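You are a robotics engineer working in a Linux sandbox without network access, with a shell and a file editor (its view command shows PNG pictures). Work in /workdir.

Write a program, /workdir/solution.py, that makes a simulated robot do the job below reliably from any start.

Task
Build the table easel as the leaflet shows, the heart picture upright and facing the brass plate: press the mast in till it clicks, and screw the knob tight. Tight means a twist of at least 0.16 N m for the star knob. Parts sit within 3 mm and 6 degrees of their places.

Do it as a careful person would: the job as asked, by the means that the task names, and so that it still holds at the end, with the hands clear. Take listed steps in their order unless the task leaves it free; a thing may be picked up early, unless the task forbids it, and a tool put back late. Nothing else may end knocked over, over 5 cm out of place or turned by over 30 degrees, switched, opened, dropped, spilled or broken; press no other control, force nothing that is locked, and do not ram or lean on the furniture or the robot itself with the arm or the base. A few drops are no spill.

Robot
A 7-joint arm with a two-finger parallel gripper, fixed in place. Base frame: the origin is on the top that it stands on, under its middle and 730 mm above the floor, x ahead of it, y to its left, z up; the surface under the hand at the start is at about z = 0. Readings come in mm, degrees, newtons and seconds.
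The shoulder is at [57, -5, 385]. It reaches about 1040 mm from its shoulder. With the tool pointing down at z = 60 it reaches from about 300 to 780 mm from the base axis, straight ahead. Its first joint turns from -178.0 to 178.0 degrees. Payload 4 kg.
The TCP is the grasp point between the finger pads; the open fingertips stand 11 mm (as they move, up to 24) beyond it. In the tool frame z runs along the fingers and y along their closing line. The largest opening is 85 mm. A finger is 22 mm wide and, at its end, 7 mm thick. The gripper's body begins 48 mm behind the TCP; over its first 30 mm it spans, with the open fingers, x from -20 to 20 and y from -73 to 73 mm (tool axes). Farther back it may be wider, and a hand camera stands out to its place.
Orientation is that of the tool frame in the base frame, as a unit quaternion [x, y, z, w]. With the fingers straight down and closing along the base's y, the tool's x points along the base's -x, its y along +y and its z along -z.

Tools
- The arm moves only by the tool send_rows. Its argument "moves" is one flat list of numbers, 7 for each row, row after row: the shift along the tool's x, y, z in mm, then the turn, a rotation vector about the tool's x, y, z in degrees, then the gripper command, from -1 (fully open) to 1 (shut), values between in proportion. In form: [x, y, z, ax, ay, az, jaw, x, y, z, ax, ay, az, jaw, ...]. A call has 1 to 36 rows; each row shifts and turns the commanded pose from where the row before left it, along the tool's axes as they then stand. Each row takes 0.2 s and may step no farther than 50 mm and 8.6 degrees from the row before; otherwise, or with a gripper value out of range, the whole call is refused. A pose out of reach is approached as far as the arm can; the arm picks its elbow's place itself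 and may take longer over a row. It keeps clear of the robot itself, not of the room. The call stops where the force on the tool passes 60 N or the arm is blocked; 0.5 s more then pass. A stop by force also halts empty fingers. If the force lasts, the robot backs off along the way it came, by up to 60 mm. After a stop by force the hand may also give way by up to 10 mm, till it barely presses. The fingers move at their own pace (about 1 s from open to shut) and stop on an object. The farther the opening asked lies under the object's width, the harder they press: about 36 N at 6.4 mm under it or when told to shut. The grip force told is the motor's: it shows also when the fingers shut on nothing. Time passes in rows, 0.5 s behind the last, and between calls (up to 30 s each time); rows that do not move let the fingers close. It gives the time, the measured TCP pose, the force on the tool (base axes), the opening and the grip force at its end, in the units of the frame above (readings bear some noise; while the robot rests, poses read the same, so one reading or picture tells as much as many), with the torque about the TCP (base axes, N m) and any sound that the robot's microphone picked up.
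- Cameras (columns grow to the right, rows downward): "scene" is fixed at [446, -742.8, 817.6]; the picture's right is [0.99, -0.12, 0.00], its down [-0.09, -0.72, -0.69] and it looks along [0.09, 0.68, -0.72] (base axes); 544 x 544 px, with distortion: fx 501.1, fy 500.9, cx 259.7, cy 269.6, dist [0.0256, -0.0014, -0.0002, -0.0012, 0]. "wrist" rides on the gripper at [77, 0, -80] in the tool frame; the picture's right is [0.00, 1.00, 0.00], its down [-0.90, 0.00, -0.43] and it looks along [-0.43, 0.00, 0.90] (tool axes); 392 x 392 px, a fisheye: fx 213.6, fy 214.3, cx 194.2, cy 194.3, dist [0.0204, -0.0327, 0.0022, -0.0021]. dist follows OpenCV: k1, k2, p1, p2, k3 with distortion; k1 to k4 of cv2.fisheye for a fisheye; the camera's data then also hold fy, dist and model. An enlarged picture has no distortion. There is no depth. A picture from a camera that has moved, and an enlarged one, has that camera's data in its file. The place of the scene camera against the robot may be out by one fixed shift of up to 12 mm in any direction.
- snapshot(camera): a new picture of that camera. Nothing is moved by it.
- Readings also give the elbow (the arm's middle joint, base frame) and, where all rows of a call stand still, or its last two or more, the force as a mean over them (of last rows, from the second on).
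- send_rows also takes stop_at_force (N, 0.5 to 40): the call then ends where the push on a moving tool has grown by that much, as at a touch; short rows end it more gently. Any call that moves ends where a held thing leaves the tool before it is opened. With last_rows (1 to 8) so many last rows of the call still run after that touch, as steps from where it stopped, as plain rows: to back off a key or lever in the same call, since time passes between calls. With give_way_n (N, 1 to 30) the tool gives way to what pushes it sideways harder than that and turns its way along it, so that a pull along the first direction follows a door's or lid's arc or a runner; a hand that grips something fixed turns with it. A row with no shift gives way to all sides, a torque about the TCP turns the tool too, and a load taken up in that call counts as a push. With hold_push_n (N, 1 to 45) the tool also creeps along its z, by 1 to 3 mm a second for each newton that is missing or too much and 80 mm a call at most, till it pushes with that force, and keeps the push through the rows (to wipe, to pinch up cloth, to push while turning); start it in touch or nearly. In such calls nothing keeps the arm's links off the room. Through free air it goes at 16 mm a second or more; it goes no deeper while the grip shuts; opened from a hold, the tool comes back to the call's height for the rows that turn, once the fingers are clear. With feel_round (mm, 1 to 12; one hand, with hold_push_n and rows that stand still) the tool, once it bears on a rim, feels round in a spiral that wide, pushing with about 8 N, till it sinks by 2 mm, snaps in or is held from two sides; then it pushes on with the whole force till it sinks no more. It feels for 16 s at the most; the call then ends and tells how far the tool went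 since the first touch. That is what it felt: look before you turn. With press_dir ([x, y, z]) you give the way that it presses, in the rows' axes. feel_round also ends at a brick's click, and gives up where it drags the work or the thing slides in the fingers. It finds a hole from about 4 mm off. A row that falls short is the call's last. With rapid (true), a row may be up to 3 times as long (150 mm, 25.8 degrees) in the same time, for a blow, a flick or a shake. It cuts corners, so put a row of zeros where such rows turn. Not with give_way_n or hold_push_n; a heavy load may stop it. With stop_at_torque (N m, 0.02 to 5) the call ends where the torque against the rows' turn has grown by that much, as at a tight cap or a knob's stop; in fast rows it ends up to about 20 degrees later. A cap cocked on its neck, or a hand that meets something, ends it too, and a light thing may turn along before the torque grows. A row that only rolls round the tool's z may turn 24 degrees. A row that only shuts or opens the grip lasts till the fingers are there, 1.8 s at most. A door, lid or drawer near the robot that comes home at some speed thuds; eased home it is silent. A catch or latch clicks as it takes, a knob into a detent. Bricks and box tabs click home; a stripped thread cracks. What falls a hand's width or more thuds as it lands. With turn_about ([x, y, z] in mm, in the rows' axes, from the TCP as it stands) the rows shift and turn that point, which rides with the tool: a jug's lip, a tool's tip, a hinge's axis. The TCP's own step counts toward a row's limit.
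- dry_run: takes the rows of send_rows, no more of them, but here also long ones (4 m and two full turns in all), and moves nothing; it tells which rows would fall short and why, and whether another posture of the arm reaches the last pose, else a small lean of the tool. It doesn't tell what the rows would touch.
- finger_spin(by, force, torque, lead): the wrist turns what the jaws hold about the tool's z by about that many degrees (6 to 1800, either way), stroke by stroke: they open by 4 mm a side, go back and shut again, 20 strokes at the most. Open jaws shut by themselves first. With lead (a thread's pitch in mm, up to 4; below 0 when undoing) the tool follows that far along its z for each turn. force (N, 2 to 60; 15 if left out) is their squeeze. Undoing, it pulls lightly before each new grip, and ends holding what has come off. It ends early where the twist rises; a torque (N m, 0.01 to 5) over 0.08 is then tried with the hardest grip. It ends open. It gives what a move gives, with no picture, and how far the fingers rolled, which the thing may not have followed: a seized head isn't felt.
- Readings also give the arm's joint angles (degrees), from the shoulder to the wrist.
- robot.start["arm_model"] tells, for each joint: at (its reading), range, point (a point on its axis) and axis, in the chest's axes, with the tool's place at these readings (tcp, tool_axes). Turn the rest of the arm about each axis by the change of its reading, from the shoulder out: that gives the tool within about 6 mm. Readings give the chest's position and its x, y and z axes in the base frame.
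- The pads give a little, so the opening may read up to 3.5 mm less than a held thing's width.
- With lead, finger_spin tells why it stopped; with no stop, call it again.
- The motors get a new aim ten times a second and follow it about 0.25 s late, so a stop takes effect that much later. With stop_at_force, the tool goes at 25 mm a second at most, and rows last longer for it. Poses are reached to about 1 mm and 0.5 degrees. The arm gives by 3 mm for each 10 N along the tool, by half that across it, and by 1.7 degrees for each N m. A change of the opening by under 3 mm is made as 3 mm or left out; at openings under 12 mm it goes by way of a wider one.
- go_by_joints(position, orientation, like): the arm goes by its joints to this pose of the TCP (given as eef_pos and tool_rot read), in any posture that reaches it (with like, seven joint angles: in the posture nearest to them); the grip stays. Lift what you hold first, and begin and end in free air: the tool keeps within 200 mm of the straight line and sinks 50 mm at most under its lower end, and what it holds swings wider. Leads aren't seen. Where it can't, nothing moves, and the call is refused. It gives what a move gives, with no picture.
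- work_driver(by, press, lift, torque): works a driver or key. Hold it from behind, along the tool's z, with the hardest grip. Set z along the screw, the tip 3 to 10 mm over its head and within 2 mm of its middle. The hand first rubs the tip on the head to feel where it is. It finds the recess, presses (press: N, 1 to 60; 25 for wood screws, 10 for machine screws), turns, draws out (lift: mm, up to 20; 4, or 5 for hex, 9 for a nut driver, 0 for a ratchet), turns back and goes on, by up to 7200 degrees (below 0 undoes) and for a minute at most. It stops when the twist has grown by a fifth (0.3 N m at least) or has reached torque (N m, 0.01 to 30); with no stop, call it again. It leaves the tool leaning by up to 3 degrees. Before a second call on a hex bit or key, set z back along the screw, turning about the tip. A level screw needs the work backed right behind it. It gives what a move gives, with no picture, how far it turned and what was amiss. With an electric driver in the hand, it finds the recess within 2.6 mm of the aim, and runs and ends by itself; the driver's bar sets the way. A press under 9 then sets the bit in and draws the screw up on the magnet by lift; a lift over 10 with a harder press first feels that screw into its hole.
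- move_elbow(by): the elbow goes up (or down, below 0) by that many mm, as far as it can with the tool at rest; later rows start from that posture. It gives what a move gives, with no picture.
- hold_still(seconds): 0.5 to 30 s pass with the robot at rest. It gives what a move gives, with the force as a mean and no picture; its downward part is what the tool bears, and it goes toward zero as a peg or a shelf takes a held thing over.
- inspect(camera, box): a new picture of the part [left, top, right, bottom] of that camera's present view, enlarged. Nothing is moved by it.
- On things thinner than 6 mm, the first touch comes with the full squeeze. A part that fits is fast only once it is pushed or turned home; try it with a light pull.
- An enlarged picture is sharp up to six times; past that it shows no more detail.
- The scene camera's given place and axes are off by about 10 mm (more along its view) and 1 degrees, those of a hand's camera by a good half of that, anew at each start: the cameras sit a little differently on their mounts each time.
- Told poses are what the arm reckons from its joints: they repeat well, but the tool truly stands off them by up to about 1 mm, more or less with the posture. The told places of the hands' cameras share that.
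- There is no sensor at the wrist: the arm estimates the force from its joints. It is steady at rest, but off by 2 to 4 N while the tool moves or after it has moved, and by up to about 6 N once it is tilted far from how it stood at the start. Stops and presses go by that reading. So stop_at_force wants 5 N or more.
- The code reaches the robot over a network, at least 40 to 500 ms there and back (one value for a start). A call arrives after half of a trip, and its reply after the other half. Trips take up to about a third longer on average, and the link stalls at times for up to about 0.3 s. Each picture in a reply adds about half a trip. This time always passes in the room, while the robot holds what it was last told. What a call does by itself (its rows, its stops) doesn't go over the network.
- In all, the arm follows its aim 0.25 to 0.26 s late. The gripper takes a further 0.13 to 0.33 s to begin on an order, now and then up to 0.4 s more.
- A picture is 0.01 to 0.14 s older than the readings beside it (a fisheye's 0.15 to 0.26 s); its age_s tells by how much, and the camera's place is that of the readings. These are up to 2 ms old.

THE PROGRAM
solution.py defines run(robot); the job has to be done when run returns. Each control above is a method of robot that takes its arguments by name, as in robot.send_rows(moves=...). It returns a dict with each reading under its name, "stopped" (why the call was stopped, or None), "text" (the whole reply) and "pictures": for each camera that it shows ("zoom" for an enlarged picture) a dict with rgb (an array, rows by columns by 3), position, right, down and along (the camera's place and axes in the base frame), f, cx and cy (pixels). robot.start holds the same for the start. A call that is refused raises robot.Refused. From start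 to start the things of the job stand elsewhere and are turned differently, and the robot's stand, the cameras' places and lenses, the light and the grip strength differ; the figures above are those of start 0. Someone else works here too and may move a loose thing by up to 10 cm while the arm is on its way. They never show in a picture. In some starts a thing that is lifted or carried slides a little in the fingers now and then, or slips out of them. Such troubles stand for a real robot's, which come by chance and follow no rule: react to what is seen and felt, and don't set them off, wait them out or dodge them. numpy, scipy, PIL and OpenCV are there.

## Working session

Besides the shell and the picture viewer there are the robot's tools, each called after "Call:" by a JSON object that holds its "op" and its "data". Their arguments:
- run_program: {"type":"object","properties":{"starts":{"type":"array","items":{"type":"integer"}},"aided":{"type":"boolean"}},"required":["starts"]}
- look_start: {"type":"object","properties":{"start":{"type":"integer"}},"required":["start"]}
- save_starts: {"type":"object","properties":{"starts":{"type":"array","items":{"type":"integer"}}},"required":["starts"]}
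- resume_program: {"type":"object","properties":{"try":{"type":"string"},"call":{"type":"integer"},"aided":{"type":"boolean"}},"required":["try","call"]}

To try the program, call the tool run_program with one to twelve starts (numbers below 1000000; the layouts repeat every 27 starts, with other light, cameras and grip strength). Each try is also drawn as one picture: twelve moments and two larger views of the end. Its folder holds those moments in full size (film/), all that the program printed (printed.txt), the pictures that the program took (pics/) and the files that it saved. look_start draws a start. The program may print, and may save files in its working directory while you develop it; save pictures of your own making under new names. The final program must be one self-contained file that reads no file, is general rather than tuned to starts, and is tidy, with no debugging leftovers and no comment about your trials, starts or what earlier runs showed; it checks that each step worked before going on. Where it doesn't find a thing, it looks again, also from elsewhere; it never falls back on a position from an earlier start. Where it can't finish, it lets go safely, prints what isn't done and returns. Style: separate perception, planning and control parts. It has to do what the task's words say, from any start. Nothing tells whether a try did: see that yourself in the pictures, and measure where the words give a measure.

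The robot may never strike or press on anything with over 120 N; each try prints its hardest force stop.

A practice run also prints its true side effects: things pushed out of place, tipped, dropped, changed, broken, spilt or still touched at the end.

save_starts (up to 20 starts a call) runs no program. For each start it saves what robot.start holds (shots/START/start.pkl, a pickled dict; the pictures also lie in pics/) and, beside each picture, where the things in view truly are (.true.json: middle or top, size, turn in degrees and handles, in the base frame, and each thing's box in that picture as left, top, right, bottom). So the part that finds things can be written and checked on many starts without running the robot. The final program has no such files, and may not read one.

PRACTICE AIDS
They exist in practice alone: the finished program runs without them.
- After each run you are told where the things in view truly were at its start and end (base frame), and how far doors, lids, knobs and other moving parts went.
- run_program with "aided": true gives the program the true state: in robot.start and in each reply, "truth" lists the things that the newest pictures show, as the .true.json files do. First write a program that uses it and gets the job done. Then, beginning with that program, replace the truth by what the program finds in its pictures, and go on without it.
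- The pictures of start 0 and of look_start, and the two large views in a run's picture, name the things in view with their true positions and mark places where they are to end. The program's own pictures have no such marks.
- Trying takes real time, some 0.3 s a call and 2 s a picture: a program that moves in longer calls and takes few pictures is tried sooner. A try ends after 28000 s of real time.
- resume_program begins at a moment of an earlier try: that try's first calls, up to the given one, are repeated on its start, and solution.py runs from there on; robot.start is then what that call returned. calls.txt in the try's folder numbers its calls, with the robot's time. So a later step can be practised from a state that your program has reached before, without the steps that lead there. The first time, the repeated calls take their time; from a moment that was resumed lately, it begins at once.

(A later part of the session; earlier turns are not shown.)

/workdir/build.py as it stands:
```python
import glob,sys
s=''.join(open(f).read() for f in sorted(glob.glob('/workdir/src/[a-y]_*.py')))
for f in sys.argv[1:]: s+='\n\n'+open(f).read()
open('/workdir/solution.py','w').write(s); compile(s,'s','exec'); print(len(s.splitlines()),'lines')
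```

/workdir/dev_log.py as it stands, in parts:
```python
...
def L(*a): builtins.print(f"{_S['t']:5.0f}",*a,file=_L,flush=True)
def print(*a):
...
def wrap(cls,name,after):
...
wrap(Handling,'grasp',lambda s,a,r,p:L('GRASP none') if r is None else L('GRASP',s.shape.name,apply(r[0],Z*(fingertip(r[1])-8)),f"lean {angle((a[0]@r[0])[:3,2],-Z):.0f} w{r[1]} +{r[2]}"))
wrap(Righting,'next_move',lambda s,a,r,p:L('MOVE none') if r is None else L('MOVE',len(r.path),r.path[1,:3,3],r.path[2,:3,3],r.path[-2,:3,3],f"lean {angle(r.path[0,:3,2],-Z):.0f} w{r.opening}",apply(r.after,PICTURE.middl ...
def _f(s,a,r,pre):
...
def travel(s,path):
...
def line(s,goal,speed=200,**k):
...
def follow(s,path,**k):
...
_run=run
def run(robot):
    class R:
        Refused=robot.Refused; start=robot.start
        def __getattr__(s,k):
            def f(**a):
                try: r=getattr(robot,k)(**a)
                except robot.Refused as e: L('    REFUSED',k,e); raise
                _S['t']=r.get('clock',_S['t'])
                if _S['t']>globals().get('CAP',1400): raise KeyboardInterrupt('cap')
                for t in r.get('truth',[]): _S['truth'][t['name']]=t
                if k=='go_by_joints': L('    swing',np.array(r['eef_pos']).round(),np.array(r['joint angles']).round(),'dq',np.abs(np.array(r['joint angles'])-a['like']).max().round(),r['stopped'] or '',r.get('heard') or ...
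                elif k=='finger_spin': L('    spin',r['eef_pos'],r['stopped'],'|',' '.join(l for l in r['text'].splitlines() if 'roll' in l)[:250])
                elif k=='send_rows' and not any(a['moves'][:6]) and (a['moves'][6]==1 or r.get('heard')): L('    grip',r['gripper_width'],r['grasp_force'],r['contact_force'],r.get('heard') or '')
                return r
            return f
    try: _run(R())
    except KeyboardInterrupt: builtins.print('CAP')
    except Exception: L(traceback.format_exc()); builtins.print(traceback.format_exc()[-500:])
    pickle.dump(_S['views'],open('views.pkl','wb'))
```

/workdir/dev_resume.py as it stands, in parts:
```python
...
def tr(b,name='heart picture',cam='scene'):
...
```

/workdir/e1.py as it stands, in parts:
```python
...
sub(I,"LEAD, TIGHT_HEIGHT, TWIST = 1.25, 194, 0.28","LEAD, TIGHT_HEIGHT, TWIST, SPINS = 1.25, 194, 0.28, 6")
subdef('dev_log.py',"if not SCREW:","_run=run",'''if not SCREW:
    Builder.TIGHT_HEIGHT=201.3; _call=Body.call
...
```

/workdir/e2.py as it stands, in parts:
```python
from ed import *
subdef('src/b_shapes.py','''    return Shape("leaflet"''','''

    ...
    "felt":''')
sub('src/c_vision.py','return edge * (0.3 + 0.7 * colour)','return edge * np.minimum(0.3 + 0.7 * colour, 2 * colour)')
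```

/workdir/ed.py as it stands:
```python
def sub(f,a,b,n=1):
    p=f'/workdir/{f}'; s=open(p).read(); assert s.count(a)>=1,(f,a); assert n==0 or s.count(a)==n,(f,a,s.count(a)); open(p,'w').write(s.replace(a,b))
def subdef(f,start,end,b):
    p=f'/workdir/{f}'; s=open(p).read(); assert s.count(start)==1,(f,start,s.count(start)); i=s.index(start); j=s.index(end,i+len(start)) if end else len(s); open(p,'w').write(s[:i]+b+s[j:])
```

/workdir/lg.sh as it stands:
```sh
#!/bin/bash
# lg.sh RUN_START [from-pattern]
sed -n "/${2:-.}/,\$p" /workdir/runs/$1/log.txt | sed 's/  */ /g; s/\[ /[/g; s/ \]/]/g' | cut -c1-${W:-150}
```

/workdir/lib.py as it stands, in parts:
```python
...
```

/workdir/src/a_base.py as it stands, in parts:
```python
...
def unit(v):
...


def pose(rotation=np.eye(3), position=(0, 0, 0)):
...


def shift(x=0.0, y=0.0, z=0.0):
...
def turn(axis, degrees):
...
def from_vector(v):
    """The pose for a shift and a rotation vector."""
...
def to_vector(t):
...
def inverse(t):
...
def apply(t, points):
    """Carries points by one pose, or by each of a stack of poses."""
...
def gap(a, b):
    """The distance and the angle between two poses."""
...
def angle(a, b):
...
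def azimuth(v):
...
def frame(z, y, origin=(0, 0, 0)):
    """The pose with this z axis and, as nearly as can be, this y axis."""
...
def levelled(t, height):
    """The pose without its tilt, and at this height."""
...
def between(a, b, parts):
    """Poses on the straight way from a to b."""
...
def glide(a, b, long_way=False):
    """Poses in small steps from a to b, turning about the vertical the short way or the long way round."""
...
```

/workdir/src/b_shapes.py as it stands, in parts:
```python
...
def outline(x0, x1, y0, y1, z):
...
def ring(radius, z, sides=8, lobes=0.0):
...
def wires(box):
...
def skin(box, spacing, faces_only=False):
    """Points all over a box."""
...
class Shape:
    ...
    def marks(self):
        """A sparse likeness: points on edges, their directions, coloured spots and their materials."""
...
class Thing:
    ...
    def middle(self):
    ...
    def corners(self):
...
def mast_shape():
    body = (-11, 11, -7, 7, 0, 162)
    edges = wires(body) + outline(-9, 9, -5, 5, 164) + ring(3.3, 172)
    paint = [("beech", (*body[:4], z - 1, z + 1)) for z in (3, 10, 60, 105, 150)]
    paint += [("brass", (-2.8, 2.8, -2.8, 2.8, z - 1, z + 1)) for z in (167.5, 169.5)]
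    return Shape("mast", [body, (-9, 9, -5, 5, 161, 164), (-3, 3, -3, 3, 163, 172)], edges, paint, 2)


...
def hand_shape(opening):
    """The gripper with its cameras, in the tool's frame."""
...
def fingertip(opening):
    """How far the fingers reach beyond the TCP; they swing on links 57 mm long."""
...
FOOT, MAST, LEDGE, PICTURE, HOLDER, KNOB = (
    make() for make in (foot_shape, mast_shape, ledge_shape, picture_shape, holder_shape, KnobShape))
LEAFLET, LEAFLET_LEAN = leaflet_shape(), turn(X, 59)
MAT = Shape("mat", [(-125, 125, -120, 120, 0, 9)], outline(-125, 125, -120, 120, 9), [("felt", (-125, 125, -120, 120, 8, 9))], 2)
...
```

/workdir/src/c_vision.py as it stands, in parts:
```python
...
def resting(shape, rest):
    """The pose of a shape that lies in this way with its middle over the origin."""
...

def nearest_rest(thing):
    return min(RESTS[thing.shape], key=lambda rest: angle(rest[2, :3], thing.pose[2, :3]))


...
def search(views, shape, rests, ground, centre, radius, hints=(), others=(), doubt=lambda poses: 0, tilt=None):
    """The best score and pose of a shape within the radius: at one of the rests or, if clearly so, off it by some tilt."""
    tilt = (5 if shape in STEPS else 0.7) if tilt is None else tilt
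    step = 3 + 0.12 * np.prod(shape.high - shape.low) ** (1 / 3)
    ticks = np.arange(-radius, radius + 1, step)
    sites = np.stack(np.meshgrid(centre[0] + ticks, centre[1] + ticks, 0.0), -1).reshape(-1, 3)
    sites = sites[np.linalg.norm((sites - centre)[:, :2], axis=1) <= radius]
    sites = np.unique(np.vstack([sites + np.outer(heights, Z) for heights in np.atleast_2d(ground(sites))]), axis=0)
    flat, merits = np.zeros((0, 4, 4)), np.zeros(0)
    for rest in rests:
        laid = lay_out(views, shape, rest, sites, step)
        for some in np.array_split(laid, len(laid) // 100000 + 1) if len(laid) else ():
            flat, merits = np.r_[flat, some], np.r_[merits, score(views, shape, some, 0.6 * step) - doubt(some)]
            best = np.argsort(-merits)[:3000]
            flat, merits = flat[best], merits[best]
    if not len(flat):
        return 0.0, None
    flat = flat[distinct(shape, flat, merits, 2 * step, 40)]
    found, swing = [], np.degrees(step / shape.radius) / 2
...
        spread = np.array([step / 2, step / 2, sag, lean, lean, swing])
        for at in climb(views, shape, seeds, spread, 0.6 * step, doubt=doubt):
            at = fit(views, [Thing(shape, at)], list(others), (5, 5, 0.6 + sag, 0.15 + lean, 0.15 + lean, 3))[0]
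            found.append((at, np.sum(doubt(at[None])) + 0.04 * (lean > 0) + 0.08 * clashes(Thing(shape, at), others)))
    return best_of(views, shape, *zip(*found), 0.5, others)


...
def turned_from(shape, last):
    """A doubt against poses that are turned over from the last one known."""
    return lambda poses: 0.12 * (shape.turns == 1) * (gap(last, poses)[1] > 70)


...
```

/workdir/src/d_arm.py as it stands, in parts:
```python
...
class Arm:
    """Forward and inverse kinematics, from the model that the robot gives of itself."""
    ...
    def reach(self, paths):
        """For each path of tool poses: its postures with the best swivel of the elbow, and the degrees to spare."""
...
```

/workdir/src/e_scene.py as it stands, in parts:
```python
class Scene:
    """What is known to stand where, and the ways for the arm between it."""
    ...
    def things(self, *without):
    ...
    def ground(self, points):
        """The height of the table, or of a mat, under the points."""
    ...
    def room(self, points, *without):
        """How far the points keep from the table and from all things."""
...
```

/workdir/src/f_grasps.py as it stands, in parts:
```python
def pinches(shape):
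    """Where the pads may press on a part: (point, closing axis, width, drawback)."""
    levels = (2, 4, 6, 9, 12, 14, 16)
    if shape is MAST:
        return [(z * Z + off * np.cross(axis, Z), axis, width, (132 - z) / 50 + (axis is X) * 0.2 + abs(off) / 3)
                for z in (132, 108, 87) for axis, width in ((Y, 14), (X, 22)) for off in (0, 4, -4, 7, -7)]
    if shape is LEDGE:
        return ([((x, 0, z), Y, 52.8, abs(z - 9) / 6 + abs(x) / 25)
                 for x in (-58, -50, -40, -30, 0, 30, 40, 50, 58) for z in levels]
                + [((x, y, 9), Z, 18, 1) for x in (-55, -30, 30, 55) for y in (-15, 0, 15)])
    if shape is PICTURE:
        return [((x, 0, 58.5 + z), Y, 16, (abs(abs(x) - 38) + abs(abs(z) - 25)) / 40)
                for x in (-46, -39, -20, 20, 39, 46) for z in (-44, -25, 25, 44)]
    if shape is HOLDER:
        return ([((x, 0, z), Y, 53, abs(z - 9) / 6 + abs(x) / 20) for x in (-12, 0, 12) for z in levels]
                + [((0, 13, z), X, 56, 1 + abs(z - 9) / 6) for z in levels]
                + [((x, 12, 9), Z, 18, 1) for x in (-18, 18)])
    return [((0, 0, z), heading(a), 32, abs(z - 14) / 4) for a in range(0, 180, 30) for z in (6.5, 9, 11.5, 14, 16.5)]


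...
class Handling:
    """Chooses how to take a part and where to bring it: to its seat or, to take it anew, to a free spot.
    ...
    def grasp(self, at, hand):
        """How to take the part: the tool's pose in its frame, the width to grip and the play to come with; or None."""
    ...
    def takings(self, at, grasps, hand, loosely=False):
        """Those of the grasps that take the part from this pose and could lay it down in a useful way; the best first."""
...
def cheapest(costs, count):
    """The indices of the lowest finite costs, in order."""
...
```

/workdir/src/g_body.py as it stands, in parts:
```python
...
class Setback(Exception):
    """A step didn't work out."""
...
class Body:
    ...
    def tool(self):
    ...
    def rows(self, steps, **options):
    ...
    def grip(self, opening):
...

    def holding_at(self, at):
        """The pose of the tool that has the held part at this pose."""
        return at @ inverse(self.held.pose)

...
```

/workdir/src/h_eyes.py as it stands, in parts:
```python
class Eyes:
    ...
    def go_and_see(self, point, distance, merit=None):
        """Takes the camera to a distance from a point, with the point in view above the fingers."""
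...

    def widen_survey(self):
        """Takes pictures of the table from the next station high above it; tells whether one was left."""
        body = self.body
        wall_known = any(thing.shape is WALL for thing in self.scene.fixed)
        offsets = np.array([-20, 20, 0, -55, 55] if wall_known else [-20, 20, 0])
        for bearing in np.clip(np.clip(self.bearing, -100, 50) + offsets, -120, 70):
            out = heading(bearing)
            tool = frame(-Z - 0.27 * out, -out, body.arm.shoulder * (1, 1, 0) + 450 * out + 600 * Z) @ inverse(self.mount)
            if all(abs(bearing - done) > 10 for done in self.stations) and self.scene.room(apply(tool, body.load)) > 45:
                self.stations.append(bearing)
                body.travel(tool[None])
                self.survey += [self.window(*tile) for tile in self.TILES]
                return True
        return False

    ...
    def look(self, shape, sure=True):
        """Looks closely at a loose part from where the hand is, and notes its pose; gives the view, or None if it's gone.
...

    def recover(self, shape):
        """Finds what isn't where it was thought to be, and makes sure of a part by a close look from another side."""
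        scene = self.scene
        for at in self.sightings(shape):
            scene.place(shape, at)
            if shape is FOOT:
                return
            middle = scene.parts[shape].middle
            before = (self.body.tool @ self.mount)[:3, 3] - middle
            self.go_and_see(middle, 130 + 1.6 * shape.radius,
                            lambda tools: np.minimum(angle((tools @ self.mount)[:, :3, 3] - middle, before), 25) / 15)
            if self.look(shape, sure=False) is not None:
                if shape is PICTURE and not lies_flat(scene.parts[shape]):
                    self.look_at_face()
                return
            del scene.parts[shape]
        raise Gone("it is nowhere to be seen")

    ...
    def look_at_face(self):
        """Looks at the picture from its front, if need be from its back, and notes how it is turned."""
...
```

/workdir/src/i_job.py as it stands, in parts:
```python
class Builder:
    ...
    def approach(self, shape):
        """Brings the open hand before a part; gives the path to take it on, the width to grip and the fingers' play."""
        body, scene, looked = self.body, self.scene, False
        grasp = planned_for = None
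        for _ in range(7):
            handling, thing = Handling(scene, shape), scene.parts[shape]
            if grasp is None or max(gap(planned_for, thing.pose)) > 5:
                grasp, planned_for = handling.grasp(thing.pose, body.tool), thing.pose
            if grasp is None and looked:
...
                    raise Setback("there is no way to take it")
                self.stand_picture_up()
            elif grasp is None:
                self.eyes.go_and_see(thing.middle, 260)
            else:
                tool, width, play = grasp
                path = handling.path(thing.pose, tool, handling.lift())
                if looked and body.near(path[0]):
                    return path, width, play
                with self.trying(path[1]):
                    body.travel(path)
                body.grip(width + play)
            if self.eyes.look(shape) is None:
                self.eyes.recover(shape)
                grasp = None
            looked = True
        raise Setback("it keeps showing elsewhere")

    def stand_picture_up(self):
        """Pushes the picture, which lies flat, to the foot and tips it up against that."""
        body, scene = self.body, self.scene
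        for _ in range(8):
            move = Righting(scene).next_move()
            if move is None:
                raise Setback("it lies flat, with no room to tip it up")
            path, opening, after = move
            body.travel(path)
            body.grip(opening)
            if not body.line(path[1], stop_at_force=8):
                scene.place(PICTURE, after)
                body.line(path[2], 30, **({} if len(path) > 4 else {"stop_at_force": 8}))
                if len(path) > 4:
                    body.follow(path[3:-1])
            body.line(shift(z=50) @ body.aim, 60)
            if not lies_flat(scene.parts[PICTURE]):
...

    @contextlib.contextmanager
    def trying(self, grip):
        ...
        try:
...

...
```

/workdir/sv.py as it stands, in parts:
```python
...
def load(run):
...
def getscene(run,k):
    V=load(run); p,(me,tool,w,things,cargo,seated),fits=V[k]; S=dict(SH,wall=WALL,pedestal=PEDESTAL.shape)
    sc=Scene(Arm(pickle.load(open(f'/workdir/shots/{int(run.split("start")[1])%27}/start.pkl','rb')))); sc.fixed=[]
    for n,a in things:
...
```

```bash
cd /workdir && cat dev_resume.py dev_exp.py; grep -n "" runs/026_start55/calls.txt | awk -F'[ :]+' '$0 ~ /35[0-9]\.|37[0-9]\./' | head -5; sed -n 1,3p runs/026_start55/calls.txt
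```

```text
# ---- resume harness: restores the program's knowledge from an earlier run; EXP(builder) is then called ----
import pickle
def resumed(robot,run,k):
    first=pickle.load(open(f'/workdir/shots/{int(run.split("start")[1])}/start.pkl','rb'))
    now=dict(robot.start)
    class P:
        Refused=robot.Refused; start=first
        def __getattr__(s,n): return getattr(robot,n)
    b=Builder(P()); b.body.reading=now; b.body.aim=b.body.tool; b.body.asked=b.body.opening
    p,(me,tool,w,things,cargo,seated),fits=pickle.load(open(f'/workdir/runs/{run}/views.pkl','rb'))[k]
    S={s.name:s for s in (FOOT,MAST,LEDGE,PICTURE,HOLDER,KNOB,LEAFLET,MAT,WALL,PEDESTAL.shape,*RACKS.values())}
    sc=b.scene; sc.fixed=[]
    for n,a in things:
        if S[n] in STEPS or S[n] is FOOT: sc.parts[S[n]]=Thing(S[n],a)
        else: sc.fixed.append(Thing(S[n],a))
    sc.seated=[S[n] for n in seated[0]]; sc.table=sc.parts[FOOT].pose[2,3]; b.eyes.mount=me
    return b
def tr(b,name='heart picture',cam='scene'):
    r=b.body.robot.snapshot(camera=cam); t=[t for t in r['truth'] if t['name']==name]
    return (t[0]['centre'],t[0]['yaw'],t[0]['tilt']) if t else None
def run(robot):
    b=resumed(robot,*FROM); EXP(b)
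FROM=('021_start35',32)
def EXP(b):
    b.body.asked=20; b.mount(PICTURE); print('done',tr(b))
134:134 354.0 s go_by_joints
135:135 355.1 s hold_still
136:136 355.2 s inspect
137:137 376.9 s send_rows
138:138 378.1 s hold_still
1 0.8 s send_rows
2 8.7 s go_by_joints
3 9.8 s hold_still
```

```bash
cd /workdir && python3 - <<'E'
from ed import *
sub('dev_log.py',"    try: _run(R())","    pickle.dump(dict(robot.start),open('start.pkl','wb'))\n    try: _run(R())")
sub('dev_resume.py','''    first=pickle.load(open(f'/workdir/shots/{int(run.split("start")[1])}/start.pkl','rb'))''','''    import os; f=f'/workdir/runs/{run}/start.pkl'
    first=pickle.load(open(f if os.path.exists(f) else f'/workdir/shots/{int(run.split("start")[1])%27}/start.pkl','rb'))''')
sub('sv.py','''    sc=Scene(Arm(pickle.load(open(f'/workdir/shots/{int(run.split("start")[1])%27}/start.pkl','rb')))); sc.fixed=[]''','''    import os; f=f'/workdir/runs/{run}/start.pkl'
    sc=Scene(Arm(pickle.load(open(f if os.path.exists(f) else f'/workdir/shots/{int(run.split("start")[1])%27}/start.pkl','rb')))); sc.fixed=[]''')
E
cat > dev_exp.py <<'E'
FROM=('026_start55',43)
def EXP(b):
    body,sc=b.body,b.scene; th=sc.parts[LEDGE]; print('before',tr(b,'easel ledge'))
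    lf=[t for t in sc.fixed if t.shape is LEAFLET][0]; way=unit(lf.pose[:3,2]*(1,1,0))
    top=th.middle*(1,1,0)+th.corners[:,2].max()*Z+8*way
    for force,w,d in ((6,30,20),(10,30,20)):
        for side in (1,-1):
            on=frame(-Z,side*np.cross(Z,way)*1.0,top)@shift(z=-fingertip(w+40))
            path=np.array([shift(z=60)@on,on,shift(*d*way)@on])
            if sc.room(apply(path,hand_shape(w+40).points),LEDGE)>3 and sc.arm.reach(path[None])[1][0]>4: break
        body.travel(path); body.grip(w+40); f0=body.force
        body.line(shift(z=-10)@on,stop_at_force=force); print('touch',(body.tool-on)[:3,3],body.force-f0)
        body.rows([np.zeros(6)]*2+list(np.tile(np.r_[way@body.tool[:3,:3]*d/5,0,0,0],(5,1))),hold_push_n=force); print('slid',(body.tool-on)[:3,3],body.force-f0,body.reading['stopped'])
        body.line(shift(z=60)@body.tool,60); print('after',force,d*way,tr(b,'easel ledge')); top=top+d*way
E
python3 build.py dev_resume.py dev_exp.py dev_log.py
```

```text
2293 lines
```

Call:
{"op": "resume_program", "data": {"try": "026_start55", "call": 138, "aided": true}}

```text
start 55: the program ran to its end; ended at 401 s after 13 calls; force stops 0; side effects: none; picture: runs/027_start55/film.png
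truly, at the start (base frame, mm): easel foot middle [545.0, 129.0, 26.0], turned 71.0 degrees; easel ledge middle [403.0, -26.0, 18.0], turned -165.0 degrees; heart picture middle [804.0, 205.0, 68.0], turned 43.0 degrees; top holder middle [666.0, 300.0, 18.0], turned 66.0 degrees; easel mast middle [437.0, -130.0, 95.0], turned 57.0 degrees; star knob middle [383.0, -231.0, 20.0], turned -169.0 degrees; mast board middle [358.0, -114.0, 17.0], turned 57.0 degrees
truly, at the end (base frame, mm): easel foot middle [545.0, 129.0, 26.0], turned 71.0 degrees; easel ledge middle [413.0, 125.0, 9.0], turned -145.0 degrees; heart picture middle [804.0, 205.0, 68.0], turned 43.0 degrees; top holder middle [666.0, 300.0, 18.0], turned 66.0 degrees; easel mast middle [526.0, 135.0, 116.0], turned 71.0 degrees; star knob middle [383.0, -231.0, 20.0], turned -169.0 degrees; easel leaflet middle [351.0, 283.0, 133.0], turned 36.0 degrees; mast board middle [358.0, -114.0, 17.0], turned 57.0 degrees; picture board middle [764.0, 277.0, 15.0], turned 43.0 degrees
0s before ([391.0, 156.0, 9.0], -145.0, 180)
388s touch [-0.7  0.3 -0.1] [0.1 1.  1.9]
390s slid [ 10.  -14.1  -0.3] [-1.2  4.7  9.2] None
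392s after 6 [ 11.4 -16.4   0. ] ([402.0, 141.0, 9.0], -145.0, 180)
397s touch [ 12.3 -15.7   2.4] [ 0.  -1.5  6.6]
399s slid [ 24.4 -31.8   0.7] [-0.8 -0.6  8.9] None
400s after 10 [ 11.4 -16.4   0. ] ([413.0, 125.0, 9.0], -145.0, 180)
```

```bash
cd /workdir && W=100 ./lg.sh 026_start55 "mast is in place" | head -5; grep -B1 -A1 "sits" runs/026_start55/log.txt | cut -c1-60 | head -3; T=$(grep "mast is in place" runs/026_start55/log.txt | awk '{print $1}'); awk -v t=$T '$2>t-1.5 && $2<t+1' runs/026_start55/calls.txt
```

```text
 220 PRINT The mast is in place.
 220 GRASP ledge [-50. 0. 12.] lean 15 w52.8 +32
 236 swing [474. -6. 116.] [2. 47. 0. 97. 4. 50. 11.] dq 1.0 
 239 search ledge n=1 v35 0.58 [402.6 -25.4 19.] err [-0.4 0.6 1.] yaw 0.1 tilt 0.1/0 1s
 239 way [915. -55. 481. 336.] 
  220   easel v33 0.36 err [-0.4 -0.8  0.7] yaw 0.1 tilt 0.0
  220   sits v34 True [-0.2 -2.6  0.4 -1.   0.3 -0.4] 0.49 e
  220 PRINT The mast is in place.
89 218.6 s send_rows
90 219.7 s hold_still
91 219.8 s inspect
92 220.5 s inspect
```

```bash
cd /workdir && cat > dev_exp.py <<'E'
FROM=('026_start55',34)
def EXP(b):
    body,sc=b.body,b.scene; th=sc.parts[LEDGE]; print('before',tr(b,'easel ledge'),tr(b,'mast board'))
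    way=th.pose[:3,0]*np.sign(th.pose[:3,0]@(np.array([358,-114,0])-th.middle)); way=-th.pose[:3,1]*np.sign(-th.pose[:3,1]@(np.array([358,-114,0])-th.middle))
    top=th.middle*(1,1,0)+th.corners[:,2].max()*Z
    for force,w,d in ((3,70,20),(6,70,-20),(10,70,20),(6,70,-70)):
        for side in (1,-1):
            on=frame(-Z,side*th.pose[:3,0],top)@shift(z=-fingertip(w))
            path=np.array([shift(z=60)@on,on,shift(*d*way)@on])
            if sc.room(apply(path,hand_shape(w).points),LEDGE)>3 and sc.arm.reach(path[None])[1][0]>4: break
        body.travel(path); body.grip(w); f0=body.force
        body.line(shift(z=-.3*force)@on,30); print('touch',(body.tool-on)[:3,3],body.force-f0)
        body.line(shift(*d*way)@body.aim,30); print('slid',(body.tool-on)[:3,3],body.force-f0,body.reading['stopped'])
        body.line(shift(z=60)@body.aim,60); print('after',force,d*way,tr(b,'easel ledge'),tr(b,'mast board')); top=top+d*way
E
python3 build.py dev_resume.py dev_exp.py dev_log.py
```

```text
2293 lines
```

Call:
{"op": "resume_program", "data": {"try": "026_start55", "call": 92, "aided": true}}

```text
start 55: the program ran to its end; ended at 266 s after 32 calls; force stops 0; side effects: none; picture: runs/028_start55/film.png
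truly, at the start (base frame, mm): easel foot middle [545.0, 129.0, 26.0], turned 71.0 degrees; easel ledge middle [403.0, -26.0, 18.0], turned -165.0 degrees; heart picture middle [804.0, 205.0, 68.0], turned 43.0 degrees; top holder middle [666.0, 300.0, 18.0], turned 66.0 degrees; easel mast middle [437.0, -130.0, 95.0], turned 57.0 degrees; star knob middle [383.0, -231.0, 20.0], turned -169.0 degrees; mast board middle [358.0, -114.0, 17.0], turned 57.0 degrees
truly, at the end (base frame, mm): easel foot middle [545.0, 129.0, 26.0], turned 71.0 degrees; easel ledge middle [406.0, -39.0, 18.0], turned -167.0 degrees; heart picture middle [804.0, 205.0, 68.0], turned 43.0 degrees; top holder middle [666.0, 300.0, 18.0], turned 66.0 degrees; easel mast middle [526.0, 135.0, 116.0], turned 71.0 degrees; star knob middle [383.0, -230.0, 20.0], turned -169.0 degrees; mast board middle [358.0, -114.0, 17.0], turned 57.0 degrees; easel leaflet middle [351.0, 283.0, 133.0], turned 36.0 degrees
0s before ([403.0, -26.0, 18.0], -165.0, 0) ([358.0, -114.0, 17.0], 57.0, 0)
237s touch [ 0.1 -1.  -1.1] [-1.   0.3  1.9]
239s slid [  5.3 -19.7  -0.7] [0.4 2.1 0.1] None
240s after 3 [  5.2 -19.3   0. ] ([403.0, -26.0, 18.0], -165.0, 0) ([358.0, -114.0, 17.0], 57.0, 0)
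245s touch [ 0.1 -0.6 -1. ] [ 1.6 -0.2  3.3]
247s slid [-6.  18.9 -1.2] [ 1.5 -1.5  0.6] None
248s after 6 [-5.2 19.3 -0. ] ([401.0, -21.0, 18.0], -166.0, 0) ([358.0, -114.0, 17.0], 57.0, 0)
253s touch [ 0.  -0.5 -0.9] [-0.9  1.1  6.6]
255s slid [  5.6 -20.3  -1.1] [-0.9  4.   4.9] None
256s after 10 [  5.2 -19.3   0. ] ([406.0, -40.0, 18.0], -166.0, 0) ([358.0, -114.0, 17.0], 57.0, 0)
261s touch [ 0.  -1.1 -1.1] [2.8 0.8 4.3]
264s slid [-18.1  66.7  -1.1] [3.  0.6 1.6] None
266s after 6 [-18.2  67.6  -0. ] ([406.0, -39.0, 18.0], -167.0, 0) ([358.0, -114.0, 17.0], 57.0, 0)
```

```bash
cd /workdir && cat > dev_exp.py <<'E'
FROM=('021_start35',32)
def EXP(b):
    body,sc=b.body,b.scene; body.asked=20; b.eyes.recover(PICTURE); th=sc.parts[PICTURE]
    def st(): return tr(b),tr(b,'picture board'),tr(b,'mast board')
    print('before',th.middle,th.pose[:3,1],st(),sc.parts[FOOT].middle,[(t.pose[:2,3],azimuth(t.pose[:3,0])) for t in sc.fixed if t.shape is MAT],[t.middle for t in sc.parts.values()])
E
python3 build.py dev_resume.py dev_exp.py dev_log.py
```

```text
2284 lines
```

Call:
{"op": "resume_program", "data": {"try": "021_start35", "call": 106, "aided": true}}

```text
start 35: the program ran to its end; ended at 333 s after 9 calls; force stops 0; side effects: none; picture: runs/029_start35/film.png
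truly, at the start (base frame, mm): easel foot middle [627.0, 44.0, 26.0], turned 165.0 degrees; easel ledge middle [416.0, -54.0, 18.0], turned 166.0 degrees; heart picture middle [836.0, 202.0, 68.0], turned 37.0 degrees; top holder middle [748.0, 235.0, 18.0], turned 173.0 degrees; easel mast middle [484.0, -153.0, 95.0], turned 54.0 degrees; star knob middle [438.0, -202.0, 20.0], turned 27.0 degrees; mast board middle [406.0, -134.0, 17.0], turned 54.0 degrees
truly, at the end (base frame, mm): easel foot middle [627.0, 44.0, 26.0], turned 165.0 degrees; easel ledge middle [625.0, 34.0, 61.0], turned 165.0 degrees; heart picture middle [713.0, 150.0, 15.0], turned -16.0 degrees; top holder middle [746.0, 234.0, 18.0], turned 172.0 degrees; easel mast middle [622.0, 24.0, 116.0], turned -15.0 degrees; star knob middle [438.0, -202.0, 20.0], turned 27.0 degrees; picture board middle [803.0, 277.0, 15.0], turned 37.0 degrees; easel leaflet middle [414.0, 349.0, 133.0], turned 53.0 degrees
324s before [715.1 148.8  13.6] [ 0.1  0.1 -1. ] (([713.0, 150.0, 15.0], -16.0, 86), ([803.0, 277.0, 15.0], 37.0, 0), None) [627.4  42.9  24.1] [(array([807.9, 274.9]), np.float64(36.78721816214766)), (array([ 406.5, -133.1]), np.float64(53.619645945473444))] [array([627.4,  42.9,  24.1]), array([753.2, 233. ,  16.2]), array([ 438.7, -202. ,   18. ]), array([622.3,  23.7, 114.1]), array([625.2,  33. ,  59.2]), array([715.1, 148.8,  13.6])]
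```

```bash
cd /workdir && ls runs/029_start35/film | tail -3; cp runs/029_start35/film/$(ls runs/029_start35/film | grep scene | tail -1) v/sv.png 2>/dev/null || cp runs/029_start35/film/$(ls runs/029_start35/film | tail -1) v/sv.png
```

```text
09_277s.png
10_332s.png
11_333s.png
```

View /workdir/v/sv.png

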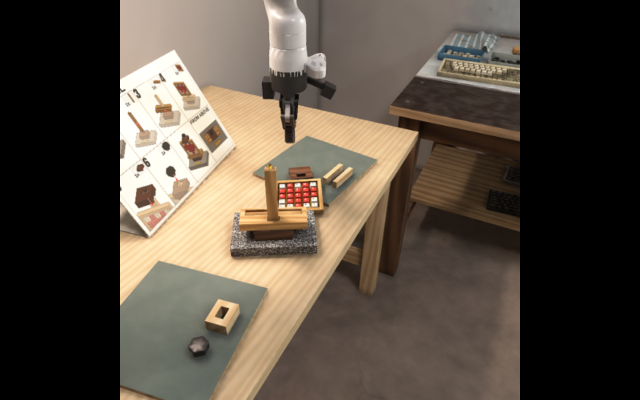

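```bash
cd /workdir && cat > dev_exp.py <<'E'
FROM=('021_start35',32)
def EXP(b):
    body,sc=b.body,b.scene; body.asked=20; b.eyes.recover(PICTURE); th=sc.parts[PICTURE]
    def st(): return tr(b),tr(b,'picture board')
    top=th.middle*(1,1,0)+(th.middle[2]+8)*Z; w=70; across=th.pose[:3,0]*(1,1,0)
    for force,d,yaw in ((8,(-100,30,0),0),(8,(-60,10,0),45),(12,(20,0,0),-60)):
        best=None
        for k in range(4):
            on=shift(*top)@turn(Z,90*k)@frame(-Z,across)@shift(z=-fingertip(w))
            end=shift(*(top+d))@turn(Z,yaw)@shift(*-top)@on
            path=np.array([shift(z=60)@on,on,end]); r=min(sc.room(apply(np.array([on,*glide(on,end)]),hand_shape(w).points),PICTURE),20)+min(0,sc.arm.reach(path[None])[1][0]-10)
            if best is None or r>best[0]: best=r,path
        path=best[1]; body.travel(path); body.grip(w); f0=body.force
        body.line(shift(z=-8)@path[1],stop_at_force=6); print('touch',best[0],(body.tool-path[1])[:3,3],body.force-f0)
        body.follow(np.array([body.aim,body.aim,*between(body.aim,shift(z=body.aim[2,3]-path[1][2,3])@path[2],np.arange(1,21)/20)]),hold_push_n=force); print('slid',(body.tool-path[2])[:3,3],body.force-f0,body.reading['stopped'])
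        body.aim=body.tool; body.line(shift(z=60)@body.aim,60); top=top+d; across=turn(Z,yaw)[:3,:3]@across; top[2]=sc.table+16; print('after',force,top,st())
E
python3 build.py dev_resume.py dev_exp.py dev_log.py
```

```text
2295 lines
```

Call:
{"op": "resume_program", "data": {"try": "021_start35", "call": 106, "aided": true}}

```text
start 35: the program ran to its end; ended at 370 s after 27 calls; force stops 0; side effects: none; picture: runs/030_start35/film.png
truly, at the start (base frame, mm): easel foot middle [627.0, 44.0, 26.0], turned 165.0 degrees; easel ledge middle [416.0, -54.0, 18.0], turned 166.0 degrees; heart picture middle [836.0, 202.0, 68.0], turned 37.0 degrees; top holder middle [748.0, 235.0, 18.0], turned 173.0 degrees; easel mast middle [484.0, -153.0, 95.0], turned 54.0 degrees; star knob middle [438.0, -202.0, 20.0], turned 27.0 degrees; mast board middle [406.0, -134.0, 17.0], turned 54.0 degrees
truly, at the end (base frame, mm): easel foot middle [627.0, 44.0, 26.0], turned 165.0 degrees; easel ledge middle [625.0, 34.0, 61.0], turned 165.0 degrees; heart picture middle [608.0, 186.0, 8.0], turned -12.0 degrees; top holder middle [746.0, 235.0, 18.0], turned 171.0 degrees; easel mast middle [622.0, 24.0, 116.0], turned -15.0 degrees; star knob middle [438.0, -202.0, 20.0], turned 27.0 degrees; easel leaflet middle [414.0, 349.0, 133.0], turned 53.0 degrees; picture board middle [803.0, 277.0, 15.0], turned 37.0 degrees; mast board middle [406.0, -134.0, 17.0], turned 54.0 degrees
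337s touch 13.556165184705343 [2.5 0.1 5.3] [-0.1  0.1  2.1]
342s slid [-0.  -0.8 -4.6] [1.9 3.3 0.8] None
344s after 8 [614.6 178.8  14.1] (([616.0, 177.0, 8.0], -14.0, 90), ([803.0, 277.0, 15.0], 37.0, 0))
350s touch 15.857779994609018 [-1.4 -0.1  2.7] [-2.3 -2.4  3. ]
355s slid [2.8 2.  1.9] [-2.  -1.1  9.9] None
357s after 8 [554.6 188.8  14.1] (([585.0, 196.0, 8.0], 1.0, 90), ([803.0, 277.0, 15.0], 37.0, 0))
362s touch 15.857779994609015 [-3.1 -0.9  2.8] [0.4 1.  2.7]
368s slid [  1.3  -0.7 -12.6] [-2.  -2.6 11.8] None
370s after 12 [574.6 188.8  14.1] (([608.0, 186.0, 8.0], -12.0, 90), ([803.0, 277.0, 15.0], 37.0, 0))
```

```bash
cd /workdir && export OMP_NUM_THREADS=1 OPENBLAS_NUM_THREADS=1 && cp -r src src_030 && rm src/f_righting.py && cat > src/f_sliding.py <<'E'


# A move of the fingertips: the tool's path from above, the opening, the part's pose afterwards, and whether it is a drag.
Move = collections.namedtuple("Move", "path opening after drags")


class Sliding:
    """Plans how to free a part that the fingers can't get round: two fingertips press on it and drag it.

    A slide is a shift in x and y and a turn about the part's middle, counted from where the part lies.
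    """

    CELL, CELLS = 2, 700

    def __init__(self, scene, shape):
        self.scene, self.shape, self.part, self.handling = scene, shape, scene.parts[shape], Handling(scene, shape)
        self.middle = self.part.middle
        spokes = apply(self.part.pose, shape.marks[0]) - self.middle
        self.spokes = spokes - 2.5 * unit(spokes * (1, 1, 0))
        self.relief = np.full((self.CELLS, self.CELLS), scene.table, np.float32)
        blocks = [apply(thing.pose, skin(box, 9999)) for thing in scene.things(shape) for box in thing.shape.boxes]
        for points in sorted(blocks, key=lambda points: points[:, 2].max()):
            cells = (points - self.middle)[:, :2] / self.CELL + self.CELLS / 2
            cv2.fillConvexPoly(self.relief, cv2.convexHull(cells.round().astype(np.int32)), points[:, 2].max())

    def under(self, chart, slides):
        """What a chart of the table holds under the part's edges after each of the slides."""
        places = (self.spokes[:, :2] @ (1, 1j)) * np.exp(1j * np.radians(slides[..., 2:])) + slides[..., :2] @ [[1], [1j]]
        rows, columns = (np.clip(v / self.CELL + self.CELLS / 2 + 0.5, 0, self.CELLS - 1) for v in (places.imag, places.real))
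        return chart[rows.astype(int), columns.astype(int)]

    def free(self, start, ends):
        """Which of the straight ways from one slide to others neither meet anything nor leave the table."""
        heights = self.under(self.relief, np.linspace(start, ends, 31)[1:])
        inside = self.scene.inside(self.middle + np.r_[[0 * X], ends] * (1, 1, 0))
        return ((heights < self.middle[2] + self.spokes[:, 2] + 4).all((0, 2)) & (np.diff(heights.max(2), axis=0) < 1).all(0)
                & (inside[1:] > min(inside[0], 0) - 15))

    def motion(self, slide):
        return shift(*self.middle[:2] + slide[:2]) @ turn(Z, slide[2]) @ shift(*-self.middle[:2])

    def landed(self, slide):
        """The part's pose after a slide, flat on the ground."""
        rest, at = resting(self.shape, nearest_rest(self.part)), self.motion(slide) @ self.part.pose
        site = apply(at, self.shape.middle)
        return levelled(shift(*site) @ pose((at @ inverse(rest))[:3, :3]), self.scene.ground(site[None])[0]) @ rest

    def feasible(self, paths, openings):
        """The first of some paths of the fingertips, as tool poses, that is in reach and free, with its opening; or None."""
        spare = self.scene.arm.reach(paths[:, [0, 1, paths.shape[1] // 2, -1]] @ shift(z=-fingertip(50)))[1]
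        for opening, path in itertools.product(openings, paths[spare > 4]):
            path = path @ shift(z=-fingertip(opening))
            swept = [between(a, b, np.linspace(0, 1, int(gap(a, b)[0] / 10) + 2)) for a, b in zip(path, path[1:])]
            if self.scene.room(apply(np.concatenate(swept), hand_shape(opening).points), self.shape) > 1.8:
                return path, opening
        return None

    def drag(self, start, end):
        """The move that drags the part from one slide to another, or None."""
        axes, size = self.part.pose[:3, :3].T, self.shape.high - self.shape.low
        top = self.middle + Z * np.min(size / 2 / (np.abs(axes[:, 2]) + 1e-9))
        spans = np.where(np.abs(axes[:, 2]) < np.abs(axes[:, 2]).min() + 0.1, size, 0)
        holds = [shift(*top) @ turn(across, lean) @ frame(np.cross(across, np.cross(across, Z)), side * across)
                 @ shift(11 * side * np.sign(lean)) for lean in (0, 15, -15, 30, -30)
                 for across in axes[spans > 0.9 * spans.max()] for side in (1, -1)]
        motions = np.array([shift(z=50) @ self.motion(start), *map(self.motion, np.linspace(start, end, 7))])
        found = self.feasible(motions @ np.array(holds)[:, None], {int(np.clip(0.6 * spans.max() - 7, 12, 70)), 24})
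        return found and Move(*found, self.landed(end), True)

    def can_take(self, at):
        return next(self.handling.takings(at, self.handling.grasps, at), None) is not None

    def next_move(self):
        """A drag to where there is room for the fingers, or None."""
        room = cv2.distanceTransform(np.uint8(self.relief < self.scene.table + 12), cv2.DIST_L2, 5) * self.CELL
        slides = grid_of_slides(150, 25, (0, 40, -40, 80, -80))
        slides = slides[self.free(0 * X, slides) & (effort(slides) > 30)]
        reach = np.linalg.norm((self.middle + slides - self.scene.arm.shoulder)[:, :2], axis=1)
        costs = effort(slides) - 6 * np.minimum(self.under(room, slides).min(1), 45) + np.abs(reach - 480)
        moves = list(itertools.islice(filter(None, (self.drag(0 * X, slides[k]) for (k,) in cheapest(costs, 60))), 5))
        return next((move for move in moves if self.handling.grasp(move.after, move.path[-1])), next(iter(moves), None))


def grid_of_slides(reach, step, turns):
    ticks = np.arange(-reach, reach + 1, step, float)
    return np.array(list(itertools.product(ticks, ticks, turns)))


def effort(slides):
    return np.linalg.norm(slides[..., :2], axis=-1) + 0.8 * np.abs(slides[..., 2])


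class Righting(Sliding):
    """Plans how to stand up the picture, which is too wide for the fingers when it lies: it is tipped up against the foot."""

    GAP, SQUEEZE = 10, 8
    THICK, SIDE = (PICTURE.high - PICTURE.low)[1:]

    def berths(self):
        """Slides that lay the picture along a side of the foot, each with the way to the foot and its drawback."""
        foot = self.scene.parts[FOOT].pose
        for way in foot[:3, 0], -foot[:3, 0], foot[:3, 1], -foot[:3, 1]:
            across = np.cross(Z, way)
            depth, width = np.abs(np.array([way, across]) @ foot[:3, :2]) @ FOOT.high[:2]
            offsets = np.clip((self.middle - foot[:3, 3]) @ across + np.arange(-180, 181, 30), 10 - width, width - 10)
            for offset, quarters in itertools.product(np.unique(offsets), (0, 1, -1, 2)):
                place = foot[:3, 3] - (depth + self.SIDE / 2 + 4) * way + offset * across - self.middle
                yaw = (azimuth(-way) - azimuth(self.part.pose[:3, 2]) + 90 * quarters + 180) % 360 - 180
                yield np.r_[place[:2], yaw], way, 50 * abs(quarters) + abs(offset) / 2

    def tipping(self, slide, way, length):
        """The move that pushes the picture on from a berth and tips it up, on an arc that keeps it pressed; or None."""
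        flat, across = self.landed(slide), np.cross(Z, way)
        stop = apply(flat, PICTURE.middle) + (self.SIDE / 2 + 4) * way
        stop[2] = self.scene.ground(stop[None] - 8 * way)[0]
        behind_it = [stop - (self.SIDE + d) * way + side * across for d in (0, length + self.GAP + 24) for side in (-45, 45)]
        tilts = np.radians(np.linspace(0, 90, 25))
        ahead = np.interp(tilts, (0, 0.8, 1.6), (2, self.SQUEEZE, -1)) - self.THICK / 2 * np.sin(tilts) - self.SIDE * np.cos(tilts)
        up = (self.SIDE - 2.5) * np.sin(tilts) + self.THICK / 2 * np.cos(tilts)
        arc = stop + np.outer(ahead, way) + np.outer(np.maximum(up, self.scene.ground(np.array(behind_it)).max() + 3 - stop[2]), Z)
        first = arc[0] - (length + self.GAP + 2) * way
        tips = pose(position=np.array([first + 50 * Z, first, *arc, arc[-1] + 50 * Z]))
        found = self.feasible(np.array([tips @ turn(across, lean) @ frame(-Z, side * across) @ shift(side * 11)
                                        for lean in (0, 12, -12) for side in (1, -1)]), (70, 24))
        after = shift(*arc[-1] - (self.SIDE / 2 - 2.5) * Z) @ turn(across, 90) @ pose(flat[:3, :3]) @ shift(*-PICTURE.middle)
        return Move(*found, after, False) if found and self.can_take(after) else None

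    def next_move(self):
        """The tipping if the picture is at a berth, else the first of one or two drags to a berth; or None."""
        berths, ways, drawbacks = map(np.array, zip(*self.berths()))
        level = self.middle[2] < self.scene.table + self.THICK + 2
        for k in np.flatnonzero(level & (effort(berths) < 20)):
            move = self.tipping(berths[k], ways[k], berths[k, :2] @ ways[k, :2] + 4 + abs(berths[k, 2]))
            if move:
                return move
        stops = grid_of_slides(240, 40, (0, 30, -30))
        stops = np.r_[[0 * X], stops[self.free(0 * X, stops) & (effort(stops) > 0)]]
        usable = np.flatnonzero((self.under(self.relief, berths).max(1) < self.scene.table + 12) & (effort(berths) >= 20))
        costs = np.array([np.where(self.free(stop, berths[usable]), effort(berths[usable] - stop), np.inf) for stop in stops])
        costs += drawbacks[usable] + (effort(stops) + 80 * stops.any(1))[:, None]
        tips = functools.cache(lambda k: self.tipping(berths[k], ways[k], 8))
        first_leg = functools.cache(lambda i: self.drag(0 * X, stops[i]))
        for i, j in cheapest(costs, 1500):
            if tips(usable[j]) and (not i or first_leg(i)):
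                last_leg = self.drag(stops[i], berths[usable[j]])
                if last_leg:
                    return first_leg(i) if i else last_leg
        return super().next_move()


def lies_flat(picture):
    return abs(picture.pose[2, 1]) > 0.7
E
python3 - <<'E'
from ed import *
sub('src/c_vision.py','''    return lambda poses: 0.12 * (shape.turns == 1) * (gap(last, poses)[1] > 70)''','''    return lambda poses: 0.12 * ((gap(last, poses)[1] if shape.turns == 1 else angle(last[:3, 2], poses[:, :3, 2])) > 70)''')
sub('src/b_shapes.py','''    edges = wires(body) + outline(-9, 9, -5, 5, 164) + ring(3.3, 172)
''','''    edges = wires(body) + outline(*body[:5]) + outline(*body[:4], 162) + outline(-9, 9, -5, 5, 164) + ring(3.3, 172)
''')
sub('src/f_grasps.py','for z in (132, 108, 87) for','for z in (132, 108, 87, 45) for')
sub('src/c_vision.py','''def nearest_rest(''','''def draped(shape, at, ground):
    """The pose tilted and raised so that it follows the ground under its lower corners."""
    corners = apply(at, shape.corners)
    low = corners[np.argsort(corners[:, 2])[:4]]
    pivot, heights = low.mean(0), np.broadcast_to(np.atleast_2d(ground(low))[0], 4)
    along_x, along_y, z = np.linalg.lstsq(np.c_[np.radians(low - pivot)[:, :2], np.ones(4)], heights, rcond=None)[0]
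    return from_vector([*pivot[:2], z, along_y, -along_x, 0]) @ shift(*-pivot) @ at


def nearest_rest(''')
sub('src/c_vision.py','''    found, swing = [], np.degrees(step / shape.radius) / 2
    for seeds, sag, lean in [(flat, 0, 0)] * (tilt <= 5) + [(np.array([*hints, *flat]), 2, tilt)] * (tilt > 0):
''','''    loose = [*hints, *flat, *(draped(shape, at, ground) for at in flat[:12] if tilt == 5)]
    found, swing = [], np.degrees(step / shape.radius) / 2
    for seeds, sag, lean in [(flat, 0, 0)] * (tilt <= 5) + [(np.array(loose), 2, tilt)] * (tilt > 0):
''')
sub('src/h_eyes.py','''            middle = scene.parts[shape].middle
            before = (self.body.tool @ self.mount)[:3, 3] - middle
            self.go_and_see(middle, 130 + 1.6 * shape.radius,
                            lambda tools: np.minimum(angle((tools @ self.mount)[:, :3, 3] - middle, before), 25) / 15)
''','''            self.go_round(scene.parts[shape])
''')
sub('src/h_eyes.py','''    def widen_survey(self):''','''    def go_round(self, thing):
        """Takes the camera close to a part, to see it from another side and not end-on."""
        before = (self.body.tool @ self.mount)[:3, 3] - thing.middle

        def merit(tools):
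            rays = unit((tools @ self.mount)[:, :3, 3] - thing.middle)
            end_on = np.abs(rays @ thing.pose[:3, 2]) * (thing.shape is MAST)
            return np.minimum(angle(rays, before), 25) / 15 - 8 * np.maximum(end_on, 0.75)

        self.go_and_see(thing.middle, 130 + 1.6 * thing.shape.radius, merit)

    def widen_survey(self):''')
sub('src/i_job.py','''                if shape is not PICTURE or not lies_flat(thing):
                    raise Setback("there is no way to take it")
                self.stand_picture_up()
            elif grasp is None:
                self.eyes.go_and_see(thing.middle, 260)
''','''                self.shuffle(shape)
                continue
            if grasp is None:
                self.eyes.go_round(thing)
''')
sub('src/i_job.py','''        for _ in range(7):
            handling, thing''','''        for _ in range(10):
            handling, thing''')
subdef('src/i_job.py','    def stand_picture_up(','    @contextlib','''    def shuffle(self, shape):
        """Makes a move with the fingertips on a part that can't be taken as it lies, and looks at the outcome."""
        body, scene = self.body, self.scene
        planner = Righting if shape is PICTURE and lies_flat(scene.parts[shape]) else Sliding
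        move = planner(scene, shape).next_move()
        if move is None:
            raise Setback("there is no way to take it")
        body.travel(move.path)
        body.grip(move.opening)
        if move.drags and body.line(shift(z=-8) @ move.path[1], stop_at_force=6):
            body.wipe(move.path[1:], 9)
        elif not move.drags and not body.line(move.path[1], stop_at_force=8):
            body.line(move.path[2], 30)
            body.follow(move.path[3:-1])
        scene.place(shape, move.after)
        body.line(shift(z=50) @ body.aim, 60)
        body.aim = body.tool
        self.eyes.go_round(scene.parts[shape])
        if not self.eyes.confirm(shape):
            self.eyes.recover(shape)

''')
sub('src/h_eyes.py','''            if self.look(shape, sure=False) is not None:
                if shape is PICTURE and not lies_flat(scene.parts[shape]):
                    self.look_at_face()
                return
''','''            if self.confirm(shape):
                return
''')
sub('src/h_eyes.py','''    def recover(self, shape):''','''    def confirm(self, shape):
        """Whether a part that may have tumbled shows clearly near where it is thought to be; its pose is noted."""
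        if self.look(shape, sure=False) is None:
            return False
        if shape is PICTURE and not lies_flat(self.scene.parts[shape]):
            self.look_at_face()
        return True

    def recover(self, shape):''')
sub('src/g_body.py','''    def holding_at(''','''    def wipe(self, path, push):
        """Moves the tool, which is in touch at the path's first pose, slowly along it while it pushes down."""
        steps = [between(a, b, np.linspace(0, 1, int(max(gap(a, b) / np.array([6, 3]))) + 2)[1:]) for a, b in zip(path, path[1:])]
        steps = np.concatenate([path[[0, 0]], *steps])
        steps = to_vector(inverse(np.r_[steps[:1], steps[:-1]]) @ steps)
        down = (-Z @ self.tool[:3, :3]).tolist()
        any(self.rows(steps[k:k + 36], hold_push_n=push, press_dir=down)["stopped"] for k in range(0, len(steps), 36))
        self.aim = self.tool

    def holding_at(''')
sub('dev_log.py','''wrap(Righting,'next_move',lambda s,a,r,p:L('MOVE none') if r is None else L('MOVE',len(r.path),r.path[1,:3,3],r.path[2,:3,3],r.path[-2,:3,3],f"lean {angle(r.path[0,:3,2],-Z):.0f} w{r.opening}",apply(r.after,PICTURE.middle)))''','''for _c in (Righting,Sliding): wrap(_c,'next_move',lambda s,a,r,p:L('MOVE none') if r is None else L('MOVE','drag' if r.drags else 'tip',s.middle,apply(r.after,s.shape.middle),f"turn {gap(s.part.pose,r.after)[1]:.0f} lean {angle(r.path[0,:3,2],-Z):.0f} w{r.opening}"))
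wrap(Body,'wipe',lambda s,a,r,p:L('    wiped off',(s.tool-a[0][-1])[:3,3],s.force,s.reading['stopped'] or ''))''')
E
cat t13.py; cat t13.sh
```

```text
# offline: righting plans for random flat poses
from sv import *
from scipy.optimize import linprog
rng=np.random.default_rng(int(sys.argv[1])); N=int(sys.argv[2])
def after_ledge(run):
    return next(k for k,v in enumerate(load(run)) if v[1][5][0]==['mast','ledge'])
def drop(sc,at):
    "lets the picture sink onto the ground (mats and table)"
    face=at[:3,1]*np.sign(at[2,1]); c=apply(at,PICTURE.middle); R=turn(unit(np.cross(face,Z)),angle(face,Z))@pose(at[:3,:3])
    P=apply(R,PICTURE.points-PICTURE.middle); g=sc.ground(P+c)
    z,a,b=linprog([1,0,0],-np.c_[np.ones(len(P)),P[:,:2]],-g,bounds=[(None,None)]*3).x; n=unit((-a,-b,1))
    return shift(c[0],c[1],z+8)@turn(unit(np.cross(Z,n)),angle(Z,n))@R@shift(*-PICTURE.middle)
def trial(sc,at,grasp=True):
    sc.place(PICTURE,at); moves=[]
    for n in range(8):
        m=Righting(sc).next_move()
        if m is None: return 'NONE',moves
        path,op,aft=m; moves.append(int(np.linalg.norm(path[2,:3,3]-path[1,:3,3])))
        if len(path)>4:
            sc.place(PICTURE,aft); wall=min((t for t in sc.things() if t.shape in (FOOT,MAT,RACKS[PICTURE])),key=lambda t:t.distance(apply(aft,PICTURE.points)+3*Z)); moves.append(wall.shape.name[0]); sc.place(PICTURE,shift(*-8*unit((path[-1]-path[1])[:3,3]*(1,1,0)))@aft)
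            aft=sc.parts[PICTURE].pose
            return ('ok' if not grasp or Handling(sc,PICTURE).grasp(aft,path[-1]) else 'NOGRASP')+f'{angle(aft[:3,2],Z):.0f}',moves
        sc.place(PICTURE,drop(sc,aft))
    return 'long',moves
for run in sys.argv[3:]:
    sc,tool,w,_=getscene(run,after_ledge(run)); home=sc.parts[PICTURE].middle; F=sc.parts[FOOT].middle; out=[]
    for _ in range(N):
        while True:
            c=home+(F-home)*rng.uniform(0,1)+rng.normal(size=3)*45; c[2]=0
            at=drop(sc,shift(*c)@turn(Z,rng.uniform(0,360))@resting(PICTURE,SIDES[1+rng.integers(2)]))
            if sc.room(apply(at,PICTURE.points)+3*Z,PICTURE)>0.5 and sc.inside([c])[0]>-40: break
        t0=time.process_time(); res,moves=trial(sc,at); last=sc.parts[PICTURE].pose
        out.append(f"{res}{moves}{time.process_time()-t0:.0f}s")
        if res[:2]!='ok':
            pickle.dump((run,at,last),open(f'v/rt_{run[4:]}_{len(out)-1}.pkl','wb')); why=''
            h=sc.parts.pop(HOLDER); why+='H'*(trial(sc,at,0)[0][:2]=='ok'); sc.parts[HOLDER]=h
            sc.inside=lambda p:np.full(len(p),99); why+='T'*(trial(sc,at,0)[0][:2]=='ok'); del sc.inside
            sc.arm.reach=lambda p:(None,np.full(len(p),99)); why+='R'*(trial(sc,at,0)[0][:2]=='ok'); del sc.arm.reach
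            out[-1]+='<'+why+'>'
    print(run,' '.join(out).replace(', ',','),flush=True)
rm -f v/rt_*; (timeout 560 python3 t13.py 0 6 021_start44 021_start49 021_start50 021_start29 > v/a.txt 2>&1 &  timeout 560 python3 t13.py 1 6 021_start30 021_start31 021_start32 021_start35 > v/b.txt 2>&1; wait); cat v/a.txt v/b.txt
```

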